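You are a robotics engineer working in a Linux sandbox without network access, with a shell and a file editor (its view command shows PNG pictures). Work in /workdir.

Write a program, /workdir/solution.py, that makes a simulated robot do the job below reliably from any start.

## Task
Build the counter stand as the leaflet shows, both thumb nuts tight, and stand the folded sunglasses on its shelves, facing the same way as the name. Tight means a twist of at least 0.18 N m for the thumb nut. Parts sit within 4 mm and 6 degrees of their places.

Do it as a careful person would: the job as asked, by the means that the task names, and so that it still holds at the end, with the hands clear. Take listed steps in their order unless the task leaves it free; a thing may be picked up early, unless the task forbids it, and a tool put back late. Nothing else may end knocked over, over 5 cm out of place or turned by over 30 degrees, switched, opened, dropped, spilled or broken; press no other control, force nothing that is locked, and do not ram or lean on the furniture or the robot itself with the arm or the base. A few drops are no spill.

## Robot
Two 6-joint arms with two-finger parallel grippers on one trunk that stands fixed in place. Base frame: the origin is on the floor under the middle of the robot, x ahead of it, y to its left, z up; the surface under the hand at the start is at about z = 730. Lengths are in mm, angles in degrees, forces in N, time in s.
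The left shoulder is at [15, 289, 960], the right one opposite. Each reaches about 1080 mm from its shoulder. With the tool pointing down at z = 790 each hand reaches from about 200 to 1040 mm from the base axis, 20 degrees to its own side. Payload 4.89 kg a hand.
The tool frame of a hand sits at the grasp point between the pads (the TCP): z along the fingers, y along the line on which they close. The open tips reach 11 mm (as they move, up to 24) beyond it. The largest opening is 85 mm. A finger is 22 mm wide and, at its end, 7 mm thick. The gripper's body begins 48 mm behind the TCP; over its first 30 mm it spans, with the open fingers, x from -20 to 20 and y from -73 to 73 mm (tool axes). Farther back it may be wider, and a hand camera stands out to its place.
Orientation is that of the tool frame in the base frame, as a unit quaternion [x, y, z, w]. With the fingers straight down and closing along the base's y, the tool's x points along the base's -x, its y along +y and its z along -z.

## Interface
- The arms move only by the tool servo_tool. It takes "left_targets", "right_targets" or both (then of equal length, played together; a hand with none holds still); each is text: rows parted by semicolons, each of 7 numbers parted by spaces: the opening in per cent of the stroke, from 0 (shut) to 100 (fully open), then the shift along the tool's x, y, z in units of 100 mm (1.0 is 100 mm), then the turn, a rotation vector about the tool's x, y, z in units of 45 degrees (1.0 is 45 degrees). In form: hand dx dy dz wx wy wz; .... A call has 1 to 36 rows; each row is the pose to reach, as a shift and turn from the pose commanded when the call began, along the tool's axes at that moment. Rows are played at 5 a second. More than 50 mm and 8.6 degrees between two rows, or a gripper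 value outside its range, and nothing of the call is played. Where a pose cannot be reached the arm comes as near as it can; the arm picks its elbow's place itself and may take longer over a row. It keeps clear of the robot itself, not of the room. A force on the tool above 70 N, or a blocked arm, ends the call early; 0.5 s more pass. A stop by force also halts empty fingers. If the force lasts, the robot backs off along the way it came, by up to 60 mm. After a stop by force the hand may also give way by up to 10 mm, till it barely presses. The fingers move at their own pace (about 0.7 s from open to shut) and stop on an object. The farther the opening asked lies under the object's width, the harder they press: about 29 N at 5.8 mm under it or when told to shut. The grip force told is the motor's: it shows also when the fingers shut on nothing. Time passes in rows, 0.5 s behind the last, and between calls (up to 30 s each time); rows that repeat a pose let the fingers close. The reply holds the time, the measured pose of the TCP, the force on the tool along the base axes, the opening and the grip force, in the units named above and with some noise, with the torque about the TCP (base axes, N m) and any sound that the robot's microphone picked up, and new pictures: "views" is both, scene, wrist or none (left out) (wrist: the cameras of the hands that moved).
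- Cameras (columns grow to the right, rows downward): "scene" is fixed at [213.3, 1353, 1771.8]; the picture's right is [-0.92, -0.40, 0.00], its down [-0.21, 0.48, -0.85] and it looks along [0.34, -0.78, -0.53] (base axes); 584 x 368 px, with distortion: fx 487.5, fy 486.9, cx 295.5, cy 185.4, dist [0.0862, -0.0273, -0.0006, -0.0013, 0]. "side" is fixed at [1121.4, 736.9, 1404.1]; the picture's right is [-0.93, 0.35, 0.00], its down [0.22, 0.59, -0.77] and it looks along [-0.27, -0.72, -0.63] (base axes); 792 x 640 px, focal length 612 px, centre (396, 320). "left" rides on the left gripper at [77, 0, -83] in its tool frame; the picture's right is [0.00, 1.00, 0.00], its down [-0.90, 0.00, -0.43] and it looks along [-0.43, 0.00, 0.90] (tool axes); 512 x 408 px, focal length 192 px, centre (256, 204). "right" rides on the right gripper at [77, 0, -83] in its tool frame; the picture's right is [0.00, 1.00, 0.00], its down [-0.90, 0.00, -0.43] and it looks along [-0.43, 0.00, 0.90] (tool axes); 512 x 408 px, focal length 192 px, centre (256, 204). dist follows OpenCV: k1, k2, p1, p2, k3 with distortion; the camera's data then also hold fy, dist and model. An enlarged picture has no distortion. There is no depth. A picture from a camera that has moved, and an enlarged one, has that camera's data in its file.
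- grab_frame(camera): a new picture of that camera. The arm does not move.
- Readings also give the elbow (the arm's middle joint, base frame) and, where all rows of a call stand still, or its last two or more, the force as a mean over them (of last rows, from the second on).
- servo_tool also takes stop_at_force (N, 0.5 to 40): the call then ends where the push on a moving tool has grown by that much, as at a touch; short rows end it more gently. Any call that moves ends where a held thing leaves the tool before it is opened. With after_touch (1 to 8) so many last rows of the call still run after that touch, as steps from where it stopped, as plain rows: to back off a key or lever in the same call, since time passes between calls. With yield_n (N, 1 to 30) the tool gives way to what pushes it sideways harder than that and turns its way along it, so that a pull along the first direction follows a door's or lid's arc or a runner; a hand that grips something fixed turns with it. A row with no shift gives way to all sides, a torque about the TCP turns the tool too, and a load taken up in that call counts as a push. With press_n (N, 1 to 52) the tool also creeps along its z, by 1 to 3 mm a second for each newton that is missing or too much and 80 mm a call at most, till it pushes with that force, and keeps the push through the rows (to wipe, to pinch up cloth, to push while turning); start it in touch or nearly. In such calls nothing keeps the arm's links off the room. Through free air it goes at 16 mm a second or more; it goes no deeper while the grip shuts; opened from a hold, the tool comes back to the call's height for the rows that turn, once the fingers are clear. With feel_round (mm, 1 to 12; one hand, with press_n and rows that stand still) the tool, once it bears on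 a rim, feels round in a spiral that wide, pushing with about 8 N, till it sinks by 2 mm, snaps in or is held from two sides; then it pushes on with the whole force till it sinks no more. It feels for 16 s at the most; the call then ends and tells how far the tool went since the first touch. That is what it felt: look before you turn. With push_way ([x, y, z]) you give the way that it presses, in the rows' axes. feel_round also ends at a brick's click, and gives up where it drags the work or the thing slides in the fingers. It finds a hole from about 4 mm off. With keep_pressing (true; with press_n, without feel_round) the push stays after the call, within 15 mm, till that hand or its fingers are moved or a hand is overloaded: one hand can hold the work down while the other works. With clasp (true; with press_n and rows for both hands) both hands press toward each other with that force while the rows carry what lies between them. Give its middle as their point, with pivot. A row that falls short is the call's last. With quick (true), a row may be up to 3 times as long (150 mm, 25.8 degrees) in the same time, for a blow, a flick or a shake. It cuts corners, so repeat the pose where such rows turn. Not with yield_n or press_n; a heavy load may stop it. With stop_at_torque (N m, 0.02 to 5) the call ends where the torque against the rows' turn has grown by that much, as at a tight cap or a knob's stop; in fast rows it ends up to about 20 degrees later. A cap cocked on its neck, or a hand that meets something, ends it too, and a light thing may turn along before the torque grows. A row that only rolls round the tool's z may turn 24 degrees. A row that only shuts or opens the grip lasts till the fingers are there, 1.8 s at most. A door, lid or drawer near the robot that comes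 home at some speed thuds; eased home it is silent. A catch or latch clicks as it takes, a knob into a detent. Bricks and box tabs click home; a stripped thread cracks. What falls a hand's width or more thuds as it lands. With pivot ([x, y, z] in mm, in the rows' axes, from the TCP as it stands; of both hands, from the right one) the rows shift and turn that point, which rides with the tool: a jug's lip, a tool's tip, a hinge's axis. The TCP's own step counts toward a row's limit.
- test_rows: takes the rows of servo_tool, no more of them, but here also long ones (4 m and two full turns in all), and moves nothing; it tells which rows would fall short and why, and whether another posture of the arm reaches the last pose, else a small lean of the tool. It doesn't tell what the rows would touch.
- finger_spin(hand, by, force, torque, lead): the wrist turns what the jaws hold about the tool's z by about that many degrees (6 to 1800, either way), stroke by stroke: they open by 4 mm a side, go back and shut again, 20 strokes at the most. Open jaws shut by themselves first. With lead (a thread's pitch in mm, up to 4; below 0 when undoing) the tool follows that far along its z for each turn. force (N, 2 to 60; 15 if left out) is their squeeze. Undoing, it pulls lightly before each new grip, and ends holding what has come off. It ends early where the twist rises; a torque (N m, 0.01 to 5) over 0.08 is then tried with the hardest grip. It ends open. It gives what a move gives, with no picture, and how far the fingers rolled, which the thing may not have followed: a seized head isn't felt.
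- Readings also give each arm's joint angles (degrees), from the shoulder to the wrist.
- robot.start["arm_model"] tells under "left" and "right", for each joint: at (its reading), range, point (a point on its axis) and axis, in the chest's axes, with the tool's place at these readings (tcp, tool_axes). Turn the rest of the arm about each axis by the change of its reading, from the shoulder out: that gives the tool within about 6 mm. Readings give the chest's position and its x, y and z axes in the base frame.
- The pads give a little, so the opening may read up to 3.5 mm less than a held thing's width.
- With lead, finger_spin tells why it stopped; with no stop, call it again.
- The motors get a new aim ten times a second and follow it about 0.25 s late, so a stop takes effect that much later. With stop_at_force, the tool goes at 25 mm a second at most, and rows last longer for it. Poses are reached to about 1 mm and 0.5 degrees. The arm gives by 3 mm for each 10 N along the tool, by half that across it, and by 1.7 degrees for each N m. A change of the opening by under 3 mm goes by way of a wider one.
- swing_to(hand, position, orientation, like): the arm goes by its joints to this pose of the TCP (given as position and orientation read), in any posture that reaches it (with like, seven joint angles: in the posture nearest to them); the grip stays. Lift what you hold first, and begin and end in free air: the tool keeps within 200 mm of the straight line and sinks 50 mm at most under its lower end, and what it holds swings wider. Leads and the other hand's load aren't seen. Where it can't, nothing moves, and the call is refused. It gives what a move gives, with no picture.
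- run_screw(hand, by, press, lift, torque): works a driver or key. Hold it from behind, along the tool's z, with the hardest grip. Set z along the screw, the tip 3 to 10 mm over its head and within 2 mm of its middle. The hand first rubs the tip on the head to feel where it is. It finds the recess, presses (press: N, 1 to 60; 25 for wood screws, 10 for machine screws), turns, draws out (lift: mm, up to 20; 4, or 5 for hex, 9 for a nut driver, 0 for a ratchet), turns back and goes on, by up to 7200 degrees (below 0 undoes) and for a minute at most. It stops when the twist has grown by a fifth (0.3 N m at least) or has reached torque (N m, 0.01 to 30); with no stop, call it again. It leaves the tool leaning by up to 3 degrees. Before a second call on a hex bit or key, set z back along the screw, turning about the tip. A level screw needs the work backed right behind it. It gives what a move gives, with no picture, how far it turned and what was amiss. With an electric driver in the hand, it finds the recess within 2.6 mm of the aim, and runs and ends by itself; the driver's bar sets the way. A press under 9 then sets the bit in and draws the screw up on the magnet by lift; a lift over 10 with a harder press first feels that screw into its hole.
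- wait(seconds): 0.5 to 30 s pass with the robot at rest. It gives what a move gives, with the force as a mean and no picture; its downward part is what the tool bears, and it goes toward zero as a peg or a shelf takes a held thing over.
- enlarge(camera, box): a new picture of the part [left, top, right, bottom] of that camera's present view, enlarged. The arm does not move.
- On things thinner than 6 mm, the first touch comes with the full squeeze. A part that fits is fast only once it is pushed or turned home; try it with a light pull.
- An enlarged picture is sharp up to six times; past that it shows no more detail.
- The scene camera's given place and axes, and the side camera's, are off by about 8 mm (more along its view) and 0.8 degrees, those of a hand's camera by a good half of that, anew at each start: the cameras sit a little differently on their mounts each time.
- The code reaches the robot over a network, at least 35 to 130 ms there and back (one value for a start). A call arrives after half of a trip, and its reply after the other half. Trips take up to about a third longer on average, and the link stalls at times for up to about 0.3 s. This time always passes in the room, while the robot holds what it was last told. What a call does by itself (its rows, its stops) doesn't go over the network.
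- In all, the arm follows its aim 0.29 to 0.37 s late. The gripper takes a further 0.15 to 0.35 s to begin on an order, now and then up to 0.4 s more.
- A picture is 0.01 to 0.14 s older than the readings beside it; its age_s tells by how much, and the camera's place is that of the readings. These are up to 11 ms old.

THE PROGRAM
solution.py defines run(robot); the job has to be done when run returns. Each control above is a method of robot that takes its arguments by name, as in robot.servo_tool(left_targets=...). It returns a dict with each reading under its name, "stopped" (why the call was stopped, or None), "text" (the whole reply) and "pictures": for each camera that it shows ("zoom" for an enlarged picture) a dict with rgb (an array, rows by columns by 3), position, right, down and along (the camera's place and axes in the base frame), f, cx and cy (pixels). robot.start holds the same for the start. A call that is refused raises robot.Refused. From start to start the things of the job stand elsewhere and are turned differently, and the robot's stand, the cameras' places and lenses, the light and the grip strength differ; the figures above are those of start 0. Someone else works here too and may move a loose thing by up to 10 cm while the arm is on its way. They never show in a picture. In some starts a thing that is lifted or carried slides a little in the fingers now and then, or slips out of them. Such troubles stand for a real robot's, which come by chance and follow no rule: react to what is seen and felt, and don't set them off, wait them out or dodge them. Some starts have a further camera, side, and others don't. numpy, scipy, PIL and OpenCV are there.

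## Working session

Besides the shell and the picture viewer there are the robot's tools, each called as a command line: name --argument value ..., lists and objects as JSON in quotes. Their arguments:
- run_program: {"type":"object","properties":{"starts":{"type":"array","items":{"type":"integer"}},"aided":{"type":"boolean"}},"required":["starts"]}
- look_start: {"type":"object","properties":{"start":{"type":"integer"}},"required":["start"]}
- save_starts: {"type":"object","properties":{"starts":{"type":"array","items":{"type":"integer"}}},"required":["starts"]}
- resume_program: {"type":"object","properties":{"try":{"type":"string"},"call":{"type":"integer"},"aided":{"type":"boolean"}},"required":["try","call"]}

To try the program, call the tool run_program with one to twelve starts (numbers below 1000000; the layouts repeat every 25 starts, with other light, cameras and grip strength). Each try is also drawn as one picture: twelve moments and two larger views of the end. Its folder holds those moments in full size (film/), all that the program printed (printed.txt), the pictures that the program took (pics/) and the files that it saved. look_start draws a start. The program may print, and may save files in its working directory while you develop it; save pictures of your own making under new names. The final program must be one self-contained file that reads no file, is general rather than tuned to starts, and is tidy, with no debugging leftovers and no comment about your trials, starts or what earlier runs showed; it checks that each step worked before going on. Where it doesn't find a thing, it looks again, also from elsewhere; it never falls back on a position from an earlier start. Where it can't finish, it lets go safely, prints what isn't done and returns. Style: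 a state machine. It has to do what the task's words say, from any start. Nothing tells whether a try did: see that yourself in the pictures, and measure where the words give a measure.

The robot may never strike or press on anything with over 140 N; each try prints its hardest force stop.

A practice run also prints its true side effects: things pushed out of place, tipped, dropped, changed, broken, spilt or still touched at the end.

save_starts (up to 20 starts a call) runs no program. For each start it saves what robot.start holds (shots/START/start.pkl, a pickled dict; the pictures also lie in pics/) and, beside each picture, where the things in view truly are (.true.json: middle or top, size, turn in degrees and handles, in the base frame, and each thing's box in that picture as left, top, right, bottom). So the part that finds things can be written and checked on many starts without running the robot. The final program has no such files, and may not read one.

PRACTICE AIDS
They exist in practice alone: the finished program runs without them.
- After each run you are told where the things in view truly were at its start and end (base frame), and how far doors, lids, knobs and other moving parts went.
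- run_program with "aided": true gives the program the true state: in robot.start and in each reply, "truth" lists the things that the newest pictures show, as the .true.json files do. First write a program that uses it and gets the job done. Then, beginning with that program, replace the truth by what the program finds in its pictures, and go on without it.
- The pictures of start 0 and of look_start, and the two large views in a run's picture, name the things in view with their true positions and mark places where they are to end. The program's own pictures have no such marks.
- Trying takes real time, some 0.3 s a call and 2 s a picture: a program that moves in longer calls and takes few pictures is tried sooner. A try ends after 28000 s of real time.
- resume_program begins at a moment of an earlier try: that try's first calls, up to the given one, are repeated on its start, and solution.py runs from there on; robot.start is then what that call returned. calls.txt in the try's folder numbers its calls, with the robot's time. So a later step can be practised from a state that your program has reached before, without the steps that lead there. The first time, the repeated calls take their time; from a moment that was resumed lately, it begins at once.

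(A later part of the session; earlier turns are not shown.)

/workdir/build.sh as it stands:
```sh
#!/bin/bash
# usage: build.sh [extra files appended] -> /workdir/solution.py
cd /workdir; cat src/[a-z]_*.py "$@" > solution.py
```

View /tmp/m.png

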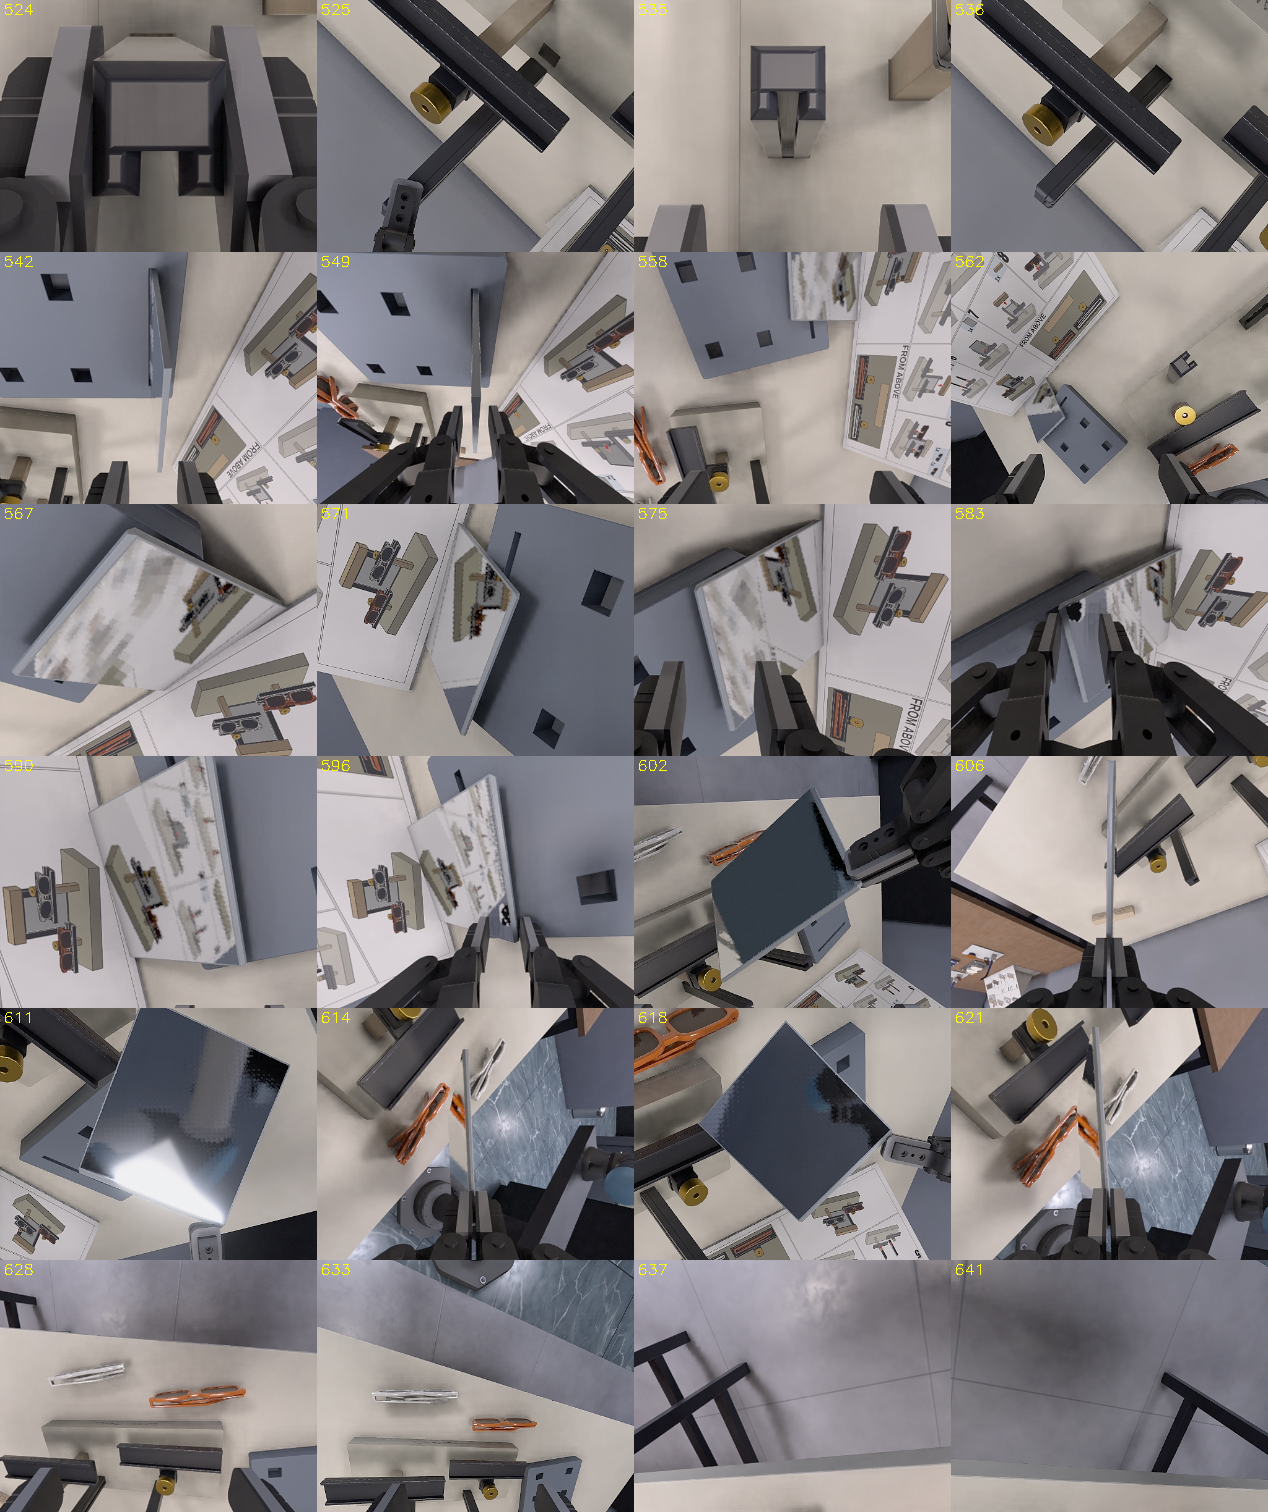

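```bash
cd /workdir && sed -n '490,572p' runs/035_start460/calls.txt | cut -c1-60 | paste - - - ; ./build.sh dev/log.py; cat dev/lg.sh; cat dev/cl.py | head -40
```

```text
490 849.9 s enlarge	491 851.2 s servo_tool	492 854.3 s servo_tool
493 855.2 s servo_tool	494 856.2 s servo_tool	495 858.0 s servo_tool
496 859.0 s wait	497 859.0 s enlarge	498 860.7 s servo_tool
499 862.0 s servo_tool	500 864.2 s servo_tool	501 865.5 s servo_tool
502 869.7 s servo_tool	503 873.3 s servo_tool	504 876.8 s servo_tool
505 877.8 s wait	506 877.9 s enlarge	507 881.3 s servo_tool
508 886.5 s servo_tool	509 887.6 s wait	510 887.6 s enlarge
511 892.7 s servo_tool	512 900.3 s servo_tool	513 901.4 s wait
514 901.4 s enlarge	515 904.7 s servo_tool	516 910.3 s servo_tool
517 911.4 s wait	518 911.4 s enlarge	519 916.9 s servo_tool
520 932.8 s servo_tool	521 933.9 s wait	522 933.9 s enlarge
523 935.2 s servo_tool	524 938.3 s servo_tool	525 939.2 s servo_tool
526 940.1 s servo_tool	527 941.9 s servo_tool	528 943.0 s wait
529 943.0 s enlarge	530 944.5 s servo_tool	531 945.8 s servo_tool
532 949.9 s servo_tool	533 960.4 s servo_tool	534 962.0 s servo_tool
535 963.0 s wait	536 963.1 s enlarge	537 964.2 s servo_tool
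538 967.3 s servo_tool	539 968.2 s servo_tool	540 970.0 s servo_tool
541 971.0 s wait	542 971.1 s enlarge	543 972.7 s servo_tool
544 975.2 s servo_tool	545 981.9 s servo_tool	546 984.8 s servo_tool
547 985.8 s wait	548 985.9 s enlarge	549 988.7 s servo_tool
550 989.8 s wait	551 989.8 s enlarge	552 995.5 s servo_tool
553 999.1 s servo_tool	554 1002.1 s servo_tool	555 1003.2 s wait
556 1003.2 s enlarge	557 1006.3 s servo_tool	558 1007.3 s wait
559 1007.4 s enlarge	560 1011.3 s servo_tool	561 1014.4 s servo_tool
562 1015.4 s wait	563 1015.5 s enlarge	564 1018.5 s servo_tool
565 1019.5 s wait	566 1019.6 s enlarge	567 1025.8 s servo_tool
568 1027.1 s servo_tool	569 1031.2 s servo_tool	570 1034.5 s servo_tool
571 1037.8 s servo_tool	572 1038.8 s wait	
#!/bin/bash
grep -v '^\.$' /workdir/runs/$1/printed.txt | grep -v '^ *$' | grep -v stop_at_torque | cut -c1-170
from vl import *
ALL=dict(SHAPES,stud=STUD,pads=PADS)
NEWCAMS=pickle.load(open('/workdir/dev/newcams.pkl','rb'))
class Run:
    def __init__(s,run):
        s.C,s.raw=pickle.load(open(f'/workdir/runs/{run}/cases.pkl','rb')); s.arms={n:A(n) for n in('left','right')}; s.cache={}; s.name=run
        if not s.raw[0].get('new'):
            st=start(int(run.split('start')[1]))
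            for h in s.arms:
                d=st['pictures'][h]; m=frame_of_axes(d['position'],d['right'],d['down'],d['along'])
                far={('4','right'):4.04,('12','right'):2.4}.get((run.split('start')[1],h),0)
                b=place_of(m@along(Z,-far)@inv(CAMERA_MOUNT))-place_of(Arm(h,st).tool)
                for p in s.raw.values():
                    if p['arm']==h: p['mount']=frame(-b)@p['mount']@along(Z,-far)
    def pic(s,n):
        if n not in s.cache:
            if len(s.cache)>40: s.cache.clear()
            s.cache[n]=pic_of(s.raw[n],s.arms); s.cache[n].truth=s.raw[n]['truth']
        return s.cache[n]
    def case(s,i):
        c=s.C[i]; S=Scene(); S.table_outline=c['outline']; S.things=[Thing(n,p) for n,p,w in c['things']]
        for n,(e,t) in c['cams'].items(): s.arms[n].errors,s.arms[n].table_tone=e[:6],t
        if s.name in NEWCAMS and c['state'] not in('survey','align_cameras'):
            for n,a in s.arms.items(): a.errors=NEWCAMS[s.name][n][:6]
        wo=[t for t,(n,p,w) in zip(S.things,c['things']) if w]
        held=c['state'] in('mount','hand_over','put_down','put_back') and 'guess' in c and c['guess'][2][4]>=5
        for a in s.arms.values(): a.load=wo[0] if held else None
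        g=Guess(ALL[c['shape']],*c['guess']) if 'guess' in c else None
        return S,g,[s.pic(n) for n in c['pics']],wo
NM2=dict(NM,**{'sample sunglasses':'glasses'})
def vs(name,pose,P):
    shape=ALL[name]; n=name.split()[-1] if 'glasses' in name else name; c=[t for p in P for t in p.truth if NM2[t['name']]==n]
    if not c: return None
    mid=carry(pose,(shape.middle*(1,n!='glasses',1))[None])[0]; t=min(c[::-1],key=lambda t:round(length(t['centre']-mid),1))
    return np.r_[t['centre']-mid,(t['yaw']-np.degrees(np.arctan2(pose[1,0],pose[0,0]))+180)%360-180,t['tilt']]
def show(run,idx,k=.8,cols=3,tint=False,crop=None):
    R=Run(run) if isinstance(run,str) else run; ims=[]
    for i in idx:
        S,g,P,wo=R.case(i); c=R.C[i]; sh=ALL[c['shape']]
        for p in P[:4]:
```

```bash
cd /workdir && cat src/c_parts.py
```

```text
# ---------------------------------------------------------------------------- the parts
# Each part's frame has its origin at the bottom, z up and the front towards -y.

PICK_SLACK, RELEASE_SLACK = 18.0, 10.0
LYING_LEANS = [side * lean for side in (-1, 1) for lean in range(45, 136, 15)]


@dataclass(eq=False)
class Grip:
    """A way to hold a part: the tool frame in the part's frame."""
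    tool: np.ndarray
    width: float
    cost: float = 0.0
    spot: tuple = (0, 0, 0)
    slack: float = PICK_SLACK
    skew: np.ndarray = field(default_factory=frame)

    @property
    def slant(self):
        return length(turn_of(self.skew))

    def opening(self, releasing=False):
        return min(self.width + (min(self.slack, RELEASE_SLACK) if releasing else self.slack), STROKE)

    def leaned(self, angle):
        """The grip turned about the line on which it closes."""
        turn = frame(self.spot, self.tool[:3, 1] * angle) @ frame(np.negative(self.spot))
        return replace(self, tool=turn @ self.tool)

    def taken(self):
        """The grip as the hand comes to it, before the closing fingers turn the part square."""
        return replace(self, tool=self.skew @ self.tool)


def grips_across(axis, width, spots, bites, cost=0.0, leans=range(-180, 180, 15)):
    """Grips that close along `axis` on the spots (place, cost), with the tips `bites` past them."""
    way = Y if axis[2] else -Z
    start = frame_of_axes((0, 0, 0), np.cross(axis, way), axis, way)
    turns = (start @ about(Y, list(leans))[:, None] @ about(Z, [0, 180])).reshape(-1, 4, 4)
    return [Grip(tool, width, cost + extra + 0.04 * (max(bites) - bite), spot)
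            for spot, extra in spots for bite in bites
            for tool in frame(spot) @ turns @ along(Z, bite - finger_reach(width))]


def tools_of(grips):
    return np.array([grip.tool for grip in grips]).reshape(-1, 4, 4)


def prism(radius, span, sides=12):
    """Boxes whose union is a regular prism about z, with its corners at the radius."""
    slab = box(radius * np.cos(np.pi / sides), radius * np.sin(np.pi / sides), span)
    return list(about(Z, np.arange(sides // 2) * 360 / sides) @ slab)


def inside(points, boxes):
    if not len(boxes):
        return np.zeros(len(points), bool)
    return (np.abs(carry(inv(boxes), points)) < 1).all(-1).any(0)


def steps_along(half, spacing):
    """Evenly spread points on the line from -half to half."""
    count = int(np.ceil(2 * length(half) / spacing))
    return np.outer((np.arange(count) + 0.5) / count * 2 - 1, half)


def box_edges(solids, hollows=(), spacing=3.0):
    """The outer edges of the solids less the hollows: rows of a point and the normals on its two sides."""
    rows = []
    for shape, axis in itertools.product([*solids, *hollows], range(3)):
        way, first, second = np.roll(shape[:3, :3].T, -axis, 0)
        signs = np.array(list(itertools.product((-1, 1), repeat=2)))
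        for corner in signs @ [first, second]:
            points = shape[:3, 3] + corner + steps_along(way, spacing)
            probes = [points + 0.2 * side for side in signs @ unit(np.array([first, second]))]
            filled = np.array([inside(probe, solids) & ~inside(probe, hollows) for probe in probes])
            normals = -signs[filled.argmax(0), :, None] * unit(np.array([first, second]))
            rows.append(np.concatenate([points[:, None], normals], 1)[filled.sum(0) == 1])
    return np.concatenate(rows)


def rim_edges(middle, first, second, facing, outer=1, count=32, power=2.0):
    """The edge of an oval with the given half axes, on a face with the normal `facing`. A higher power squares it."""
    angles = np.linspace(0, 2 * np.pi, count, endpoint=False)
    axes, rays = np.array([first, second]), np.column_stack([np.cos(angles), np.sin(angles)])
    points = rays / np.linalg.norm(rays, power, axis=1, keepdims=True)
    normals = unit(np.sign(points) * np.abs(points) ** (power - 1) / length(axes) @ unit(axes))
    return np.stack([middle + points @ axes, outer * normals, np.tile(facing, (count, 1))], 1)


def limb_edges(radius, heights):
    """The lines on a cylinder about z that can form its outline."""
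    turns = about(Z, np.arange(0, 360, 15))[:, :3, :3]
    normals = about(Z, [-7.5, 7.5])[:, :3, 0]
    return np.concatenate([np.array([(radius, 0, z), *normals]) @ np.swapaxes(turns, 1, 2) for z in heights])


def box_faces(solids, spacing):
    """The surface of the solids: rows of a point and its normal, as long as the area that it stands for."""
    rows = []
    for shape, axis, sign in itertools.product(solids, range(3), (-1, 1)):
        out, first, second = np.roll(shape[:3, :3].T, -axis, 0)
        grid = (steps_along(first, spacing)[:, None] + steps_along(second, spacing)).reshape(-1, 3)
        points = shape[:3, 3] + sign * out + grid
        normal = sign * unit(out) * length(first) * length(second) / len(grid)
        rows += [(point, normal) for point in points[~inside(points + 0.2 * unit(normal), solids)]]
    return np.array(rows)


class Shape:
    """What is known of one kind of thing: its solids, its looks and the ways to hold it."""

    def __init__(self, solids, colour, edges=None, faces=None, hull=None, grips=(), symmetry=1, rests=None):
        self.solids = np.array(solids)
        self.colour = colour
        self.hull = self.solids if hull is None else np.array(hull)
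        self.corners = carry(self.hull, CUBE).reshape(-1, 3)
        self.middle = (self.corners.min(0) + self.corners.max(0)) / 2
        self.radius = length(self.corners - self.middle).max()
        self.edges = box_edges(solids) if edges is None else edges
        self.faces = box_faces(solids, self.radius / 10) if faces is None else faces
        self.tall = np.ptp(self.corners[:, 2]) > 60
        self.turns = about(Z, np.arange(symmetry) * 360 / symmetry)
        self.grips = self.admitted(grips)
        self.rests = rests or self.stable_rests()

    def admitted(self, grips):
        """The grips at which nothing but the pads meets the part."""
        if not grips:
            return []
        opened = np.array([gripper_boxes(grip.opening()) for grip in grips])
        shut = np.array([gripper_boxes(grip.width)[2:] for grip in grips])
        boxes = np.concatenate([opened, along(Z, -20) @ opened, shut], 1)
        tools = tools_of([grip.taken() for grip in grips])
        return list(itertools.compress(grips, clearance(tools[:, None] @ boxes, self.hull, 2) > 0.5))

    def share_inside(self, poses, boxes):
        """For each pose, the share of the part's surface that lies inside the boxes."""
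        points = carry(poses, self.faces[::len(self.faces) // 40 + 1, 0])
        return inside(points.reshape(-1, 3), boxes).reshape(len(poses), -1).mean(1)

    def stable_rests(self):
        """The ways in which the part may come to lie on a level surface, upright first."""
        volumes = np.abs(np.linalg.det(self.solids))
        centre = volumes @ place_of(self.solids) / volumes.sum()
        planes = ConvexHull(carry(self.solids, CUBE).reshape(-1, 3)).equations
        heights = -planes @ (*centre, 1)
        rests = [frame()]
        for height, (*down, offset) in sorted(zip(heights, planes.tolist())):
            stable = height < 40 and (planes @ (*(centre + height * np.array(down)), 1)).max() < 1e-3
            if stable and all(((rest @ self.turns)[:, 2, :3] @ down).min() > -0.85 for rest in rests):
                turn = Rotation.align_vectors([-Z], [down])[0].as_rotvec(degrees=True)
                rests.append(frame(-offset * Z, turn))
        return rests


def post(height):
    spots = [((0, 0, height - 14), 0), ((0, 0, height - 30), 0.15)] + [((0, 0, 60), 0.5)] * (height > 100)
    tenon = [((0, 0, height + 10), 0)]
    grips = [grip for axis in (X, Y) for grip in
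             grips_across(axis, 18, spots, [10]) + grips_across(axis, 10.6, tenon, [6], 1.0)
             + grips_across(axis, 18, [((0, 0, z), 0) for z in (height - 14, 52, 20)], [-3, 1, 5], 1.0, LYING_LEANS)]
    body = [box(7, 7, (0, 3)), box(9, 9, (3, height)), box(5.5, 5.5, (height, height + 16.3)),
            box(3.8, 3.8, (height + 16.3, height + 19))]
    edges = np.concatenate([box_edges(body, spacing=2.5), limb_edges(2.85, height + np.arange(21, 30, 1.5))])
    hull = [box(9, 9, (0, height)), box(5.3, 5.3, (height, height + 18)), box(2.8, 2.8, (height + 17, height + 31))]
    return Shape(body, "maple", edges, hull=hull, grips=grips, symmetry=4)


def stud():
    """The end of a post, in the frame of the nut that is tight on it."""
    edges = np.concatenate([limb_edges(2.85, np.arange(1, 9.5, 0.4)), rim_edges(11 * Z, 2.1 * X, 2.1 * Y, Z, count=16)])
    return Shape(prism(2.6, (0, 9)) + prism(1.9, (9, 11)), None, edges)


def upright():
    spots = [((0, 0, 162), 0), ((0, 0, 140), 0.2), ((0, 0, 105), 0.6)]
    body = [box(7, 7, (0, 3)), box(9, 9, (3, 175)), box(7, 7, (175, 178))]
    grips = [grip for axis, cost in ((Y, 0), (X, 0.1)) for grip in
             grips_across(axis, 18, spots, [10], cost)
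             + grips_across(axis, 18, [((0, 0, z), 0) for z in (140, 89, 38)], [-3, 1, 5], 1.0, LYING_LEANS)]
    groove = box((2.5, 9), 2.6, (28, 175))
    return Shape(body, "black", box_edges(body, [groove]), hull=[box(9, 9, (0, 178))], grips=grips)


def shelf():
    lips = [box(79, span, (6, 12)) for span in ((-54, -50.5), (-21.5, -18))]
    solids = [box(12, 12, (0, 20)), box(13.3, (-18, 12), (0, 6)), box(79, (-54, -18), (0, 6)), *lips]
    grips = (grips_across(X, 24, [((0, 0, 14), 0)], [2, 6])
             + grips_across(Y, 66, [((0, -21, 8), 0)], [-1, 2, 5], 0.3)
             + grips_across(Y, 36, [((x, -36, 8), 0) for x in (-60, -36, 36, 60)], [-1, 2, 5], 3.0))
    return Shape(solids, "black", box_edges(solids, [box(6.2, 6.2, (0, 20))], 2.5), grips=grips)


def nut():
    grips = (grips_across(Y, 27.3, [((0, 0, 10), 0)], [5], 3.0, range(90, 271, 15))
             + grips_across(Y, 16.6, [((0, 0, 2), 0)], [2.2], 3.0, [180])
             + grips_across(Y, 27.3, [((0, 0, 15), 0)], [6], 2.0, [0]))
    for lean in range(-60, 61, 10):
        bite = (11 - 11 * np.sin(np.radians(abs(lean)))) / np.cos(np.radians(lean))
        grips += grips_across(Y, 27.3, [((0, 0, 15), 0)], [bite], abs(lean) / 40, [lean])
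    rims = [(16, 13.7, Z, 1), (4.5, 13.7, -Z, 1), (0, 8.3, -Z, 1), (16, 3.2, Z, -1), (0, 3.2, -Z, -1)]
    edges = [rim_edges(z * Z, radius * X, radius * Y, facing, outer) for z, radius, facing, outer in rims]
    edges.append(limb_edges(13.7, range(6, 16)))
    return Shape(prism(13.5, (4.5, 16)) + prism(8, (0, 4.5)), "brass", np.concatenate(edges),
                 hull=[box(13.6, 13.6, (5, 16)), box(9, 9, (0, 5))], grips=grips, symmetry=14)


def mirror():
    """Unless the mirror lies flat, its faces look like the table, and only its rim has a colour of its own."""
    spots = [((0, 0, 116), 0)] + [((x, 0, 116), 0.3) for x in (-22, 22)] + [
        ((x, 0, z), 0.8) for x in (-44, 44) for z in (116, 70)]
    rim = [((x, 0, 124), 0.6) for x in (-32, 32)]
    grips = grips_across(Y, 4, spots, [10]) + grips_across(Y, 4, rim, [7], leans=range(-70, 71, 5))
    panel = [box(58.5, 2, (0, 130))]
    faces = box_faces(panel, 3)
    return Shape(panel, "glass", faces=faces[faces[:, 1, 1] == 0], grips=grips, symmetry=2,
                 rests=[frame(), frame(58.5 * Z, 90 * Y)])


def board():
    spots = [((x, 0, 19), abs(x) / 50) for x in (-62, -30, 0, 30, 62)]
    fallen = grips_across(Z, 32, [((x, 0, 16), 0) for x in (-64, -30, 30, 64)], [0, 8], 2.0)
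    return Shape([box(80, 14, (0, 32))], "maple", grips=grips_across(Y, 28, spots, [2, 10]) + fallen)


def sunglasses(colour, height, squareness):
    temple = np.array([bar((0, 32.5), (92, 32), 1.5, 3.5), bar((92, 32), (125, 3), 1.5, 3)])
    frame_parts = along(Z, height / 2 - 21.5) @ np.array([
        *frame((70, 11, 0), 87.7 * Z) @ temple, *frame((-70, 6, 0), -87.5 * Z) @ temple, box(7, 3, (24.5, 33.5)),
        box((65, 71.5), 3, (26.5, 37)), box((-71.5, -65), 3, (26.5, 37)), box((67, 70), (3, 9.5), (29, 36))])
    rims = [rim_edges((x, y, height / 2), (30.5 - inset) * X, (height / 2 - inset) * Z, np.sign(y) * Y,
                      outer, 32, squareness)
            for x in (-36, 36) for y in (-2.5, 2.5) for inset, outer in ((0, 1), (5, -1))]
    edges = np.concatenate(rims + [box_edges(frame_parts, spacing=5)])
    faces = np.concatenate([np.stack([edges[:, 0] - 1.5 * edges[:, 3 - side], edges[:, side]], 1) for side in (1, 2)])
    lenses = [frame((x, 0, height / 2)) @ box(wide, 1, high) for x in (-36, 36) for wide, high in ((24, 7), (15, 14))]
    grips = [grip for x, depth in ((-54, 12), (-24, 19), (0, 18.3), (36, 17), (54, 16))
             for grip in grips_across(Y, depth, [((x, depth / 2 - 3, 32), abs(x) / 100)], [10])]
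    grips += [replace(grip, slack=8, cost=grip.cost + 0.8) for grip in grips]
    grips += grips_across(Z, height, [((x, 0, height / 2), 0) for x in (-36, 36)], [1.5, 8], 2.0)
    return Shape([*frame_parts, *lenses], colour, edges, faces, grips=grips,
                 hull=[box(71.5, (-3, 16), (27, 43)), box(66, (-3, 16), (0, 27))])


def socket_block(size, places, colour):
    """A slab with square holes; the colour "pit" is that of the holes."""
    slab = [box(size[0] / 2, size[1] / 2, (0, size[2]))]
    holes = [frame((x, y, size[2])) @ box(9.2, 9.2, (-1, 0)) for x, y in places]
    mouths = box_edges(slab, holes, 1.6)[len(box_edges(slab, spacing=1.6)):]
    edges = np.concatenate([box_edges(slab, spacing=6), mouths])
    return Shape(slab, colour, edges, box_faces(holes, 5) if colour == "pit" else None)


def pads():
    """The light plates of the open fingers, in the tool frame, with the edges that face the camera."""
    tip = finger_reach(STROKE)
    plates = list(about(Z, [0, 180]) @ box(11, STROKE / 2 + np.array([1.7, 6.8]), (tip - 36.9, tip - 2.8)))
    edges = box_edges(plates, spacing=1.0)
    return Shape(plates, None, edges[edges[:, 0, 0] > 10.9])


def easel():
    sheet = [about(X, -30) @ box(210, (0, 3), (0, 308))]
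    stand = [bar((156, 262), (280, 0), 210, 2), box(209, (64, 230), (0, 100))]
    return Shape(sheet + stand, "paper", box_edges(sheet, spacing=12), box_faces(sheet, 22))


FOOT_HOLES = np.array([(-88, -6), (88, -6), (-62, 48), (62, 48)], float)
FOOT_HEIGHT = 36.0
FOOT = socket_block((340, 140, FOOT_HEIGHT), FOOT_HOLES, "pit")
BLOCK = socket_block((160, 204, 26), [(-45, -71.5), (45, -71.5), (-45, 3.5), (45, 3.5)], "slate")
BLOCK_PLACES = [("short post", frame((-45, -71.5, 6))), ("long post", frame((45, -71.5, 6))),
                ("mirror", frame((0, 81, 6))),
                ("upright", frame((-45, 3.5, 6))), ("upright", frame((45, 3.5, 6), 180 * Z))]
SHORT_POST, LONG_POST, STUD, UPRIGHT, SHELF, NUT = post(70), post(125), stud(), upright(), shelf(), nut()
MIRROR, BOARD, EASEL, PADS = mirror(), board(), easel(), pads()
FLAT_MIRROR, HELD_MIRROR = Shape(MIRROR.solids, "glass", rests=[frame(2 * Z, 90 * X)]), Shape(MIRROR.solids, None)
SHAPES = {"easel": EASEL, "foot": FOOT, "block": BLOCK, "short post": SHORT_POST, "long post": LONG_POST,
          "upright": UPRIGHT, "mirror": MIRROR, "orange glasses": sunglasses("orange", 44, 3.6), "nut": NUT,
          "board": BOARD, "shelf": SHELF, "white glasses": sunglasses("white", 42, 2.25)}


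@dataclass
class Mark:
    """Columns of points on a face, whose brightness differs from that `aside` of them by more than `contrast`.

    The marks are the board's lettering and holes, the bevel at the mirror's foot and the upright's groove.
    """
    points: np.ndarray
    aside: np.ndarray
    inward: np.ndarray
    contrast: float


def flips(height, turns):
    """The ways to turn a part that leave its outline as it is."""
    middle = along(Z, height / 2)
    return (middle @ about(X, [0, 180])[:, None] @ about(Z, turns) @ inv(middle)).reshape(-1, 4, 4)


def lies_flat(pose):
    """Whether the mirror faces upward."""
    return abs(pose[2, 1]) > 0.6


def upper_face(pose):
    """The level frame in the middle of a lying mirror's upper face, with x toward its top edge."""
    x = unit(pose[:3, 2] * (1, 1, 0))
    return frame_of_axes(carry(pose, MIRROR.middle[None])[0] + 2 * Z, x, np.cross(Z, x), Z)


@functools.cache
def mirror_levers():
    """Grips that come at a slant to the edges of a lying mirror, and lever it square as they lift it."""
    spots = [*itertools.product((-50, 50), range(13, 130, 26)), *itertools.product(range(-46, 47, 23), (8, 122))]
    grips = grips_across(Y, 4, [(x * X + z * Z, 0) for x, z in spots], [6])
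    return MIRROR.admitted([
        replace(grip, slack=22, skew=frame(grip.spot, tilt * grip.tool[:3, 0]) @ frame(-grip.spot))
        for grip in grips if unit(MIRROR.middle - grip.spot) @ grip.tool[:3, 2] > 0.3
        for tilt in (-40, -32, -20, 0, 20, 32, 40)])


MIRROR_LYING = frame_of_axes((-65, 0, -2), Y, Z, X)
PRESSES = [Grip(about(Z, roll) @ about(Y, 180 + lean) @ along(Z, -finger_reach(75) - abs(lean) / 5),
                width=75, cost=abs(lean) / 15, slack=0) for roll in range(0, 360, 45) for lean in (0, -25, 25)]
FLIPS = {"board": flips(32, [0, 180]), "mirror": flips(130, [0]), "upright": flips(178, [0, 90, 180, 270])}
MARKS = {"board": [Mark(np.array([[(x, -14, z) for x in range(-52, 49)] for z in range(10, 23)]), 4 * X, Y, 0.018)]
         + [Mark(np.array([[(side * x, y, 0) for x in range(60, 65)] for y in range(-5, 6)]), 14 * side * X, Z, 0.1)
            for side in (-1, 1)],
         "mirror": [Mark(np.array([[(x, 2 * side, 3) for x in range(-50, 51)]]), 2.5 * Z, -side * Y, 0.3)
                    for side in (-1, 1)],
         "upright": [Mark(np.array([[(9, 0, z + row) for z in span] for row in range(4)]), 5.7 * side * Y, -X, 0.12)
                     for span in (range(40, 136, 4), range(154, 170, 2)) for side in (-1, 1)]}


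@dataclass(eq=False)
class Thing:
    """A thing on the table, or on its `carrier`, from which it comes free when lifted by `rise`.

    It is `unsure` while its marks have yet to tell which way round it is.
    """
    name: str
    pose: np.ndarray
    carrier: "Thing" = None
    rise: float = 15.0
    unsure: bool = False

    @property
    def shape(self):
        return SHAPES[self.name]

    @property
    def corners(self):
        return carry(self.pose, self.shape.corners)

    @property
    def hull(self):
        return self.pose @ self.shape.hull

    def move_to(self, place):
        self.pose, self.carrier, self.rise = place.pose, place.carrier, place.rise


def stowed(block, pose):
    """The parts as they stand in the block, if it has this pose."""
    return [Thing(name, pose @ place, block, 26) for name, place in BLOCK_PLACES]


@dataclass(eq=False)
class Step:
    """One part going to its seat (in the foot's frame), which it enters `entry` higher up.

    `supports` are the numbers of the steps whose parts it goes on, if not on the foot.
    """
    name: str
    seat: np.ndarray
    entry: float
    supports: tuple = ()


STEPS = [Step("short post", frame((-88, -6, 8)), 28), Step("long post", frame((88, -6, 8)), 28),
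         Step("shelf", frame((-88, -6, 78)), 31, (0,)), Step("shelf", frame((88, -6, 133)), 31, (1,)),
         Step("nut", frame((-88, -6, 98)), 11, (2,)), Step("nut", frame((88, -6, 153)), 11, (3,)),
         Step("upright", frame((-62, 48, 8)), 28), Step("upright", frame((62, 48, 8), 180 * Z), 28),
         Step("mirror", frame((0, 48, 36)), 150, (6, 7)), Step("board", frame((0, 48, 174)), 12, (6, 7)),
         Step("orange glasses", frame((-88, -48.5, 84)), 6, (2,)),
         Step("white glasses", frame((88, -48.5, 139)), 6, (3,))]
```

```bash
cd /workdir && cat src/d_vision.py | sed -n 1,330p
```

```text
# ---------------------------------------------------------------------------- vision

FRAME_SIZE = np.array([512, 408])
FOCAL = 191.8
EDGE_WAYS = 8
FOUND = 0.2
MOUNT_DOUBT = np.array([4, 4, 8, 0.5, 0.5, 0.5])
LODGED_DOUBT = np.array([15, 15, 7, 7, 7, 6])
CONTRASTS = {"brass": ("black", "slate"), "orange": ("black", "slate"), "maple": ("black", "slate"),
             "black": ("maple",), "white": ("black", "maple"), "glass": ("slate",)}


def ramp(values, zero, one):
    return np.clip((values - zero) / (one - zero), 0, 1)


def all_of(*shares):
    return np.minimum.reduce(shares)


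def shifted(shifts):
    """Frames from rows of three shifts and three turns."""
    return frame(shifts[..., :3], shifts[..., 3:])


def sample(image, pixels):
    """The image's values between its pixels."""
    rows = pixels.reshape(-1, pixels.shape[-2], 2).astype(np.float32)
    values = cv2.remap(image, rows, None, cv2.INTER_LINEAR, borderMode=cv2.BORDER_REPLICATE)
    return values.reshape(pixels.shape[:-1] + image.shape[2:])


def tangents_of(edges):
    return unit(np.cross(edges[:, 1], edges[:, 2]))


def showing(edges, eyes):
    """How plainly edges show from the eyes (in their own frame): 1 on the outline, less on a crease."""
    first, second = (eyes @ edges[:, side].T > (edges[:, 0] * edges[:, side]).sum(-1) for side in (1, 2))
    return (first ^ second) + np.float32(0.5) * (first & second & ((edges[:, 1] * edges[:, 2]).sum(-1) < 0.7))


class Picture:
    """A picture from a hand camera, with the boxes of the robot that may hide things in it."""

    def __init__(self, data, arm, screens):
        self.rgb, self.arm, self.tool, self.screens = data["rgb"], arm, arm.tool, screens
        self.focal, self.centre = data["f"], np.array([data["cx"], data["cy"]]) - 0.5
        self.size = np.array(self.rgb.shape[1::-1])

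    @property
    def smooth(self):
        return cv2.GaussianBlur(self.rgb.astype(np.float32), (0, 0), 0.8) + 6

    @property
    def tone(self):
        return np.log(self.smooth)

    @property
    def camera(self):
        return self.camera_with(self.arm.errors)

    def camera_with(self, errors):
        return self.tool @ CAMERA_MOUNT @ shifted(errors)

    def pixels(self, local):
        """Where points in the camera's frame show."""
        return self.focal * local[..., :2] / np.maximum(local[..., 2:], 1) + self.centre

    def project(self, points):
        return self.pixels(carry(inv(self.camera), points))

    def within(self, pixels, margin=3):
        return ((pixels > margin) & (pixels < self.size - 1 - margin)).all(-1)

    def rays(self, pixels):
        local = np.concatenate([(pixels - self.centre) / self.focal, np.ones_like(pixels[..., :1])], -1)
        return local @ self.camera[:3, :3].T

    def depths(self, boxes):
        """The depth of the nearest box at each pixel."""
        grid = np.stack(np.meshgrid(*(np.arange(1.5, size, 4) for size in self.size)), -1)
        depths = np.full(grid.shape[:2], 1e4, np.float32)
        for shape, corners in zip(boxes, carry(inv(self.camera) @ boxes, CUBE)):
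            if corners[:, 2].max() > 0:
                pixels = self.pixels(corners) / 4
                (left, top), (right, bottom) = np.clip([pixels.min(0) - 1, pixels.max(0) + 2], 0, 1e4).astype(int)
                part = np.s_[top:bottom, left:right]
                hits = first_hit(self.camera[None, :3, 3], self.rays(grid[part]), shape[None])
                depths[part] = np.minimum(depths[part], hits)
        return cv2.resize(cv2.erode(depths, np.ones((2, 2))), self.size, interpolation=cv2.INTER_NEAREST)

    def tint(self, colour):
        """For each pixel, from 0 to 1, how well it fits a material. Colours count relative to the table's."""
        red, light, blue = np.moveaxis(self.tone - self.arm.table_tone, -1, 0)
        red, blue = red - light, blue - light
        match colour:
            case "table":
                return all_of(ramp(abs(blue), 0.07, 0.045), ramp(abs(red), 0.05, 0.03), ramp(light, -0.7, -0.5))
            case "maple":
                return all_of(ramp(red - blue, 0.08, 0.14), ramp(red, 0.025, 0.05), ramp(red, 0.22, 0.15),
                              ramp(blue, -0.33, -0.25))
            case "slate":
                return all_of(ramp(blue - red, 0.16, 0.23), ramp(light, -1.5, -1.2))
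            case "black":
                glossy = all_of(ramp(blue, 0.02, 0.045), ramp(light, -0.1, -0.3), ramp(blue - red, 0.23, 0.17))
                return np.maximum(all_of(ramp(light, -0.8, -1.2), ramp(blue, -0.1, 0)), glossy)
            case "brass":
                glaring = all_of(ramp(light, 0.2, 0.3), ramp(blue, -0.04, -0.09), ramp(red, 0.04, 0.02))
                return np.maximum(all_of(ramp(blue, -0.17, -0.33), ramp(red + 0.15 * blue, 0.22, 0.14)), glaring)
            case "orange":
                return ramp(red + 0.15 * blue, 0.14, 0.3)
            case "paper":
                paper = all_of(ramp(blue, 0.025, 0.045), ramp(light, -0.7, -0.5), ramp(blue - red, 0.15, 0.11))
                return cv2.morphologyEx(cv2.medianBlur(paper, 5), cv2.MORPH_CLOSE, self.disc(90))
            case "white":
                plain = cv2.morphologyEx(cv2.GaussianBlur(blue, (0, 0), 1.5), cv2.MORPH_OPEN, self.disc(40))
                return all_of(ramp(blue - np.clip(plain, -0.02, 0.03), 0.015, 0.04), ramp(light, -0.95, -0.7))
            case "glass":
                return 1 - np.maximum(self.tint("table"), 0.5 * all_of(self.tint("slate"), ramp(light, -1, -0.8)))
            case "pit":
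                depth = cv2.morphologyEx(light, cv2.MORPH_BLACKHAT, self.disc(40))
                return all_of(ramp(depth, 0.1, 0.3), ramp(blue, 0.06, 0.02), ramp(red, 0.08, 0.05))

    def disc(self, size):
        """A patch that covers about `size` of the table."""
        return np.ones([int(size * self.focal / (self.camera[2, 3] - TABLE_HEIGHT)) | 1] * 2, np.uint8)

    def relief(self):
        """The picture scaled so that its grain has slopes of about 1, and less where it is bright."""
        smooth = self.smooth
        grain = max(np.percentile(np.abs(np.gradient(smooth, axis=1)), 35), 0.12)
        return np.log(smooth + 100) * np.float32(100 / grain)

    def edge_distances(self):
        """For each of the ways an edge can run, each pixel's distance from the nearest such edge, in quarter pixels."""
        dx, dy = (cv2.Sobel(self.relief, cv2.CV_32F, *order) for order in ((1, 0), (0, 1)))
        edges = cv2.Canny(dx.astype(np.int16), dy.astype(np.int16), 36, 72, L2gradient=True) > 0
        ways = np.arctan2(2 * (dx * dy).sum(-1), (dx ** 2 - dy ** 2).sum(-1)) / 2 + np.pi / 2
        near = [edges & (np.cos(2 * (ways - k * np.pi / EDGE_WAYS)) > 0.75) for k in range(EDGE_WAYS)]
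        distances = (cv2.distanceTransform((~mask).astype(np.uint8), cv2.DIST_L2, 3) for mask in near)
        return np.array([np.minimum(4 * np.minimum(plane, 64) + 0.5, 255).astype(np.uint8) for plane in distances])

    def edge_matches(self, edges, pose, reach, boxes):
        """Seeks the plain edges of a thing within `reach`: their points, normals, image places and weights."""
        eye = place_of(self.camera)
        points = carry(pose, edges[:, 0])
        pixels = self.project(points)
        ways = self.project(points + tangents_of(edges) @ pose[:3, :3].T) - pixels
        scales = self.focal / np.maximum((points - eye) @ self.camera[:3, 2], 1)
        weights = showing(edges, place_of(inv(pose) @ self.camera)) * self.within(pixels, 5) * length(ways) / scales
        live = weights > 0.15
        live[live] = ~hidden(eye, points[live], boxes)
        if not live.any():
            return None
        pixels, ways, scales = pixels[live], unit(ways[live]), scales[live]
        normals, span = ways[:, ::-1] * (1, -1), np.maximum(reach * scales, 2.0)
        shares = np.linspace(-1, 1, 25)
        line = pixels[:, None] + np.multiply.outer(span, shares)[..., None] * normals[:, None]
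        low, high = (sum(sample(self.relief, line + (aside * ways + side * normals)[:, None])
                         for aside in (-1.5, 0, 1.5)) for side in (-0.5, 0.5))
        slopes = length(high - low) / 3
        before, middle, after = slopes[:, :-2], slopes[:, 1:-1], slopes[:, 2:]
        merits = ((middle > before) & (middle >= after) & (middle > 4.5)) * np.sqrt(middle) * np.exp(-shares[1:-1] ** 2)
        best = np.arange(len(line)), merits.argmax(1)
        fine = (before - after)[best] / np.minimum(2 * (before + after - 2 * middle)[best], -1e-9)
        offsets = span * (shares[1:-1][best[1]] + np.clip(fine, -0.5, 0.5) * (shares[1] - shares[0]))
        found = (merits[best] > 0) * ramp(middle[best], 3, 25)
        return Matches(self, edges[live, 0], normals / np.hypot(0.25 * scales, 0.45)[:, None],
                       pixels + offsets[:, None] * normals, weights[live], found)


@dataclass
class Matches:
    """Points on a thing's edges and where a picture shows them. The normals scale pixels to likely errors.

    They are `on_hand` if the points are given in the frame of the tool that carries the camera.
    """
    picture: Picture
    points: np.ndarray
    normals: np.ndarray
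    pixels: np.ndarray
    weights: np.ndarray
    found: np.ndarray
    on_hand: bool = False

    def misses(self, poses, errors):
        poses = self.picture.tool if self.on_hand else poses
        local = carry(inv(self.picture.camera_with(errors)) @ poses, self.points)
        return ((self.picture.pixels(local) - self.pixels) * self.normals).sum(-1)


class View:
    """A picture made ready to judge poses of one shape by its colour and its edges."""

    def __init__(self, picture, shape, depths, bare):
        """`depths` are those of the other things; `bare` marks where the background is plain."""
        self.picture, self.shape, self.depths = picture, shape, depths
        gain = 2 * picture.tint(shape.colour) - 1 if shape.colour else 0 * depths
        self.gain = np.where(bare, gain, np.minimum(gain, 0.2))
        self.edge_gain = np.where(bare, 1, 0.6).astype(np.float32)
        self.spill = np.maximum(gain, 0) * bare
        self.likely = self.gain > 0.4
        self.keep(shape.edges, shape.faces, np.zeros((0, 3)))

    def keep(self, edges, faces, halo):
        """Takes samples of the shape's edges and faces, and of the points round it, to judge by."""
        rng = np.random.default_rng(0)
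        self.edges, self.faces, self.halo = (rng.permutation(rows)[:240].astype(np.float32)
                                             for rows in (edges, faces, halo))
        self.mean_area = length(self.shape.faces[:, 1]).sum() / 4 * len(self.faces) / len(faces)

    def focus(self, pose):
        """Leaves out what the shape itself hides at about this pose, and adds points just beyond its outline."""
        eye, solids = place_of(inv(pose) @ self.picture.camera), self.shape.solids
        edges, faces = (rows[~hidden(eye, rows[:, 0] + 1.5 * unit(rows[:, 1:].sum(1)), solids)]
                        for rows in (self.shape.edges, self.shape.faces))
        halo = edges[:, 0] + (2 + 2 * length(eye) / self.picture.focal) * unit(edges[:, 1:].sum(1))
        if len(edges) and len(faces):
            self.keep(edges, faces, halo[np.isinf(first_hit(eye[None], halo - eye, grown(solids, 1)))])

    def proposals(self, rest, heights, tilt, count, rng):
        """Shifts that put some point of the shape on a patch of its colour.

        The shape lies as in `rest`, with its middle at one of the heights, and is propped up by about `tilt`.
        """
        pixels = np.argwhere(self.likely)[:, ::-1].astype(float)
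        if not len(pixels):
            return np.zeros((0, 6))
        turns = about(Z, rng.uniform(-180, 180, count)) @ frame(turn=rng.normal(size=(count, 3)) * (tilt, tilt, 0))
        corners = carry(rest, self.shape.corners)
        heights = rng.choice(heights, count) + corners[:, 2].min() - carry(turns, corners)[..., 2].min(1)
        points = carry(turns @ rest, rng.choice(self.faces[:, 0], count)[:, None])[:, 0]
        eye, rays = place_of(self.picture.camera), self.picture.rays(rng.choice(pixels, count))
        places = eye + rays * ((heights + points[:, 2] - eye[2]) / rays[:, 2])[:, None] - points
        return np.column_stack([places, turn_of(turns)])

    def locate(self, relative, points):
        """For each pose and point: the ray's slopes, the depth, the pixel's index and whether it is in sight."""
        picture = self.picture
        x, y, depth = np.moveaxis(relative[:, :3, :3] @ points.T + relative[:, :3, 3:], 1, 0)
        depth = np.maximum(depth, 1)
        slopes, seen, index = (x / depth, y / depth), depth > 20, 0
        for slope, centre, size, stride in zip(slopes, picture.centre, picture.size, (1, picture.size[0])):
            pixel = (slope * float(picture.focal) + float(centre + 0.5)).astype(np.int32)
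            seen &= (pixel > 1) & (pixel < size - 2)
            index = index + pixel * np.int32(stride)
        index *= seen
        return slopes, depth, index, seen & (depth < self.depths.take(index) + 3)

    def agreement(self, poses, tolerance):
        """For each pose: how much speaks for it, and how much of the shape is in sight (about 1 if all)."""
        relative = (inv(self.picture.camera) @ poses).astype(np.float32)
        middles = carry(relative, self.shape.middle[None])[:, 0]
        margin = -0.7 * self.shape.radius * self.picture.focal / np.maximum(middles[:, 2:], 20)
        live = self.picture.within(self.picture.pixels(middles), margin)
        scores, relative = np.zeros((2, len(poses))), relative[live]
        eyes = place_of(inv(relative))

        (right, down), depth, index, seen = self.locate(relative, self.edges[:, 0])
        dx, dy, dz = np.moveaxis(relative[:, :3, :3] @ tangents_of(self.edges).T, 1, 0)
        dx, dy = dx - dz * right, dy - dz * down
        bins = (np.arctan2(dy, dx) * (EDGE_WAYS / np.pi) + 2 * EDGE_WAYS + 0.5).astype(np.int32) % EDGE_WAYS
        distances = self.picture.edge_distances.take(bins * self.depths.size + index) / np.float32(4)
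        hits = np.maximum(1 - distances / (float(tolerance * self.picture.focal) / depth + 1.5), -0.3)
        weights = showing(self.edges, eyes) * np.hypot(dx, dy)
        weights *= seen / (weights.sum(1, keepdims=True) + 1e-9)
        scores[:, live] = (weights * hits * self.edge_gain.take(index)).sum(1), weights.sum(1)

        *_, index, seen = self.locate(relative, self.faces[:, 0])
        areas = seen * np.maximum(eyes @ self.faces[:, 1].T - (self.faces[:, 0] * self.faces[:, 1]).sum(-1), 0)
        scale = 1 / (self.mean_area * length(middles[live]))
        scores[:, live] += scale * (areas * self.gain.take(index)).sum(1), scale * areas.sum(1)

        *_, index, seen = self.locate(relative, self.halo)
        scores[0, live] -= (seen * self.spill.take(index)).sum(1) / (len(self.halo) + 1)
        return scores / 2


@dataclass
class Guess:
    """A shape's supposed pose, and how far it may be off along and about the axes of a pivot."""
    shape: Shape
    pose: np.ndarray
    pivot: np.ndarray
    doubt: np.ndarray

    def poses(self, shifts):
        return self.pivot @ shifted(shifts) @ inv(self.pivot) @ self.pose

    def search(self, views, shifts=None, scatter=None, ground=()):
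        """The shift that the views speak for most, by random search from the given or from likely shifts.

        The shape is kept out of the boxes of the `ground`.
        """
        rng = np.random.default_rng(1)
        doubt = np.asarray(self.doubt, float)
        if shifts is None:
            shifts, scatter = rng.normal(size=(600, 6)) * doubt * np.linspace(0, 1.5, 600)[:, None], doubt * 0.4
        shifts = shifts[:, None]
        for chains, share in zip((60, 30, 16, 10, 6, 4, 2, 1, 1), (1, 0.8, 0.6, 0.45, 0.3, 0.2, 0.12, 0.1, 0)):
            flat = shifts.reshape(-1, 6)
            tolerance = 1 + share * min(np.max(scatter), 4)
            poses = self.poses(flat)
            gains, sights = np.hstack([sum(view.agreement(batch, tolerance) for view in views)
                                       for batch in np.array_split(poses, len(poses) // 1000 + 1)])
            strains = ((flat / np.maximum(doubt, 1e-6)) ** 2).sum(1)
            buried = self.shape.share_inside(poses, ground)
            scores = (gains / (sights + 0.4) - 0.004 * strains - buried).reshape(shifts.shape[:2])
            best = shifts[np.arange(len(shifts)), scores.argmax(1)][np.argsort(-scores.max(1))]
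            cells = np.round(best / (6 * share * scatter + 1e-3))
            best = best[np.sort(np.unique(cells, axis=0, return_index=True)[1])[:chains]]
            count = 10 + 100 // chains
            steps = rng.normal(size=(len(best), count, 6)) * scatter * share
            shifts = best[:, None] + steps * (np.arange(count) > 0)[:, None]
        return best[0]

    def matches(self, picture, pose, reach, boxes):
        screens = np.concatenate([picture.screens, boxes, pose @ self.shape.solids])
        return picture.edge_matches(self.shape.edges, pose, reach, screens)

    def adjust(self, matches, shift, reach, arms=()):
        """Fits the shift to the matches, and with it the errors of `arms`. Also gives the misses."""
        doubt = np.concatenate([self.doubt] + [MOUNT_DOUBT] * len(arms))
        values = np.concatenate([shift] + [arm.errors for arm in arms])
        count = sum(len(match.points) for match in matches)
        matches = matches + [match for arm in arms for match in arm.landmarks]
        probes = np.vstack([0 * doubt, 0.01 * np.eye(len(doubt))])
```

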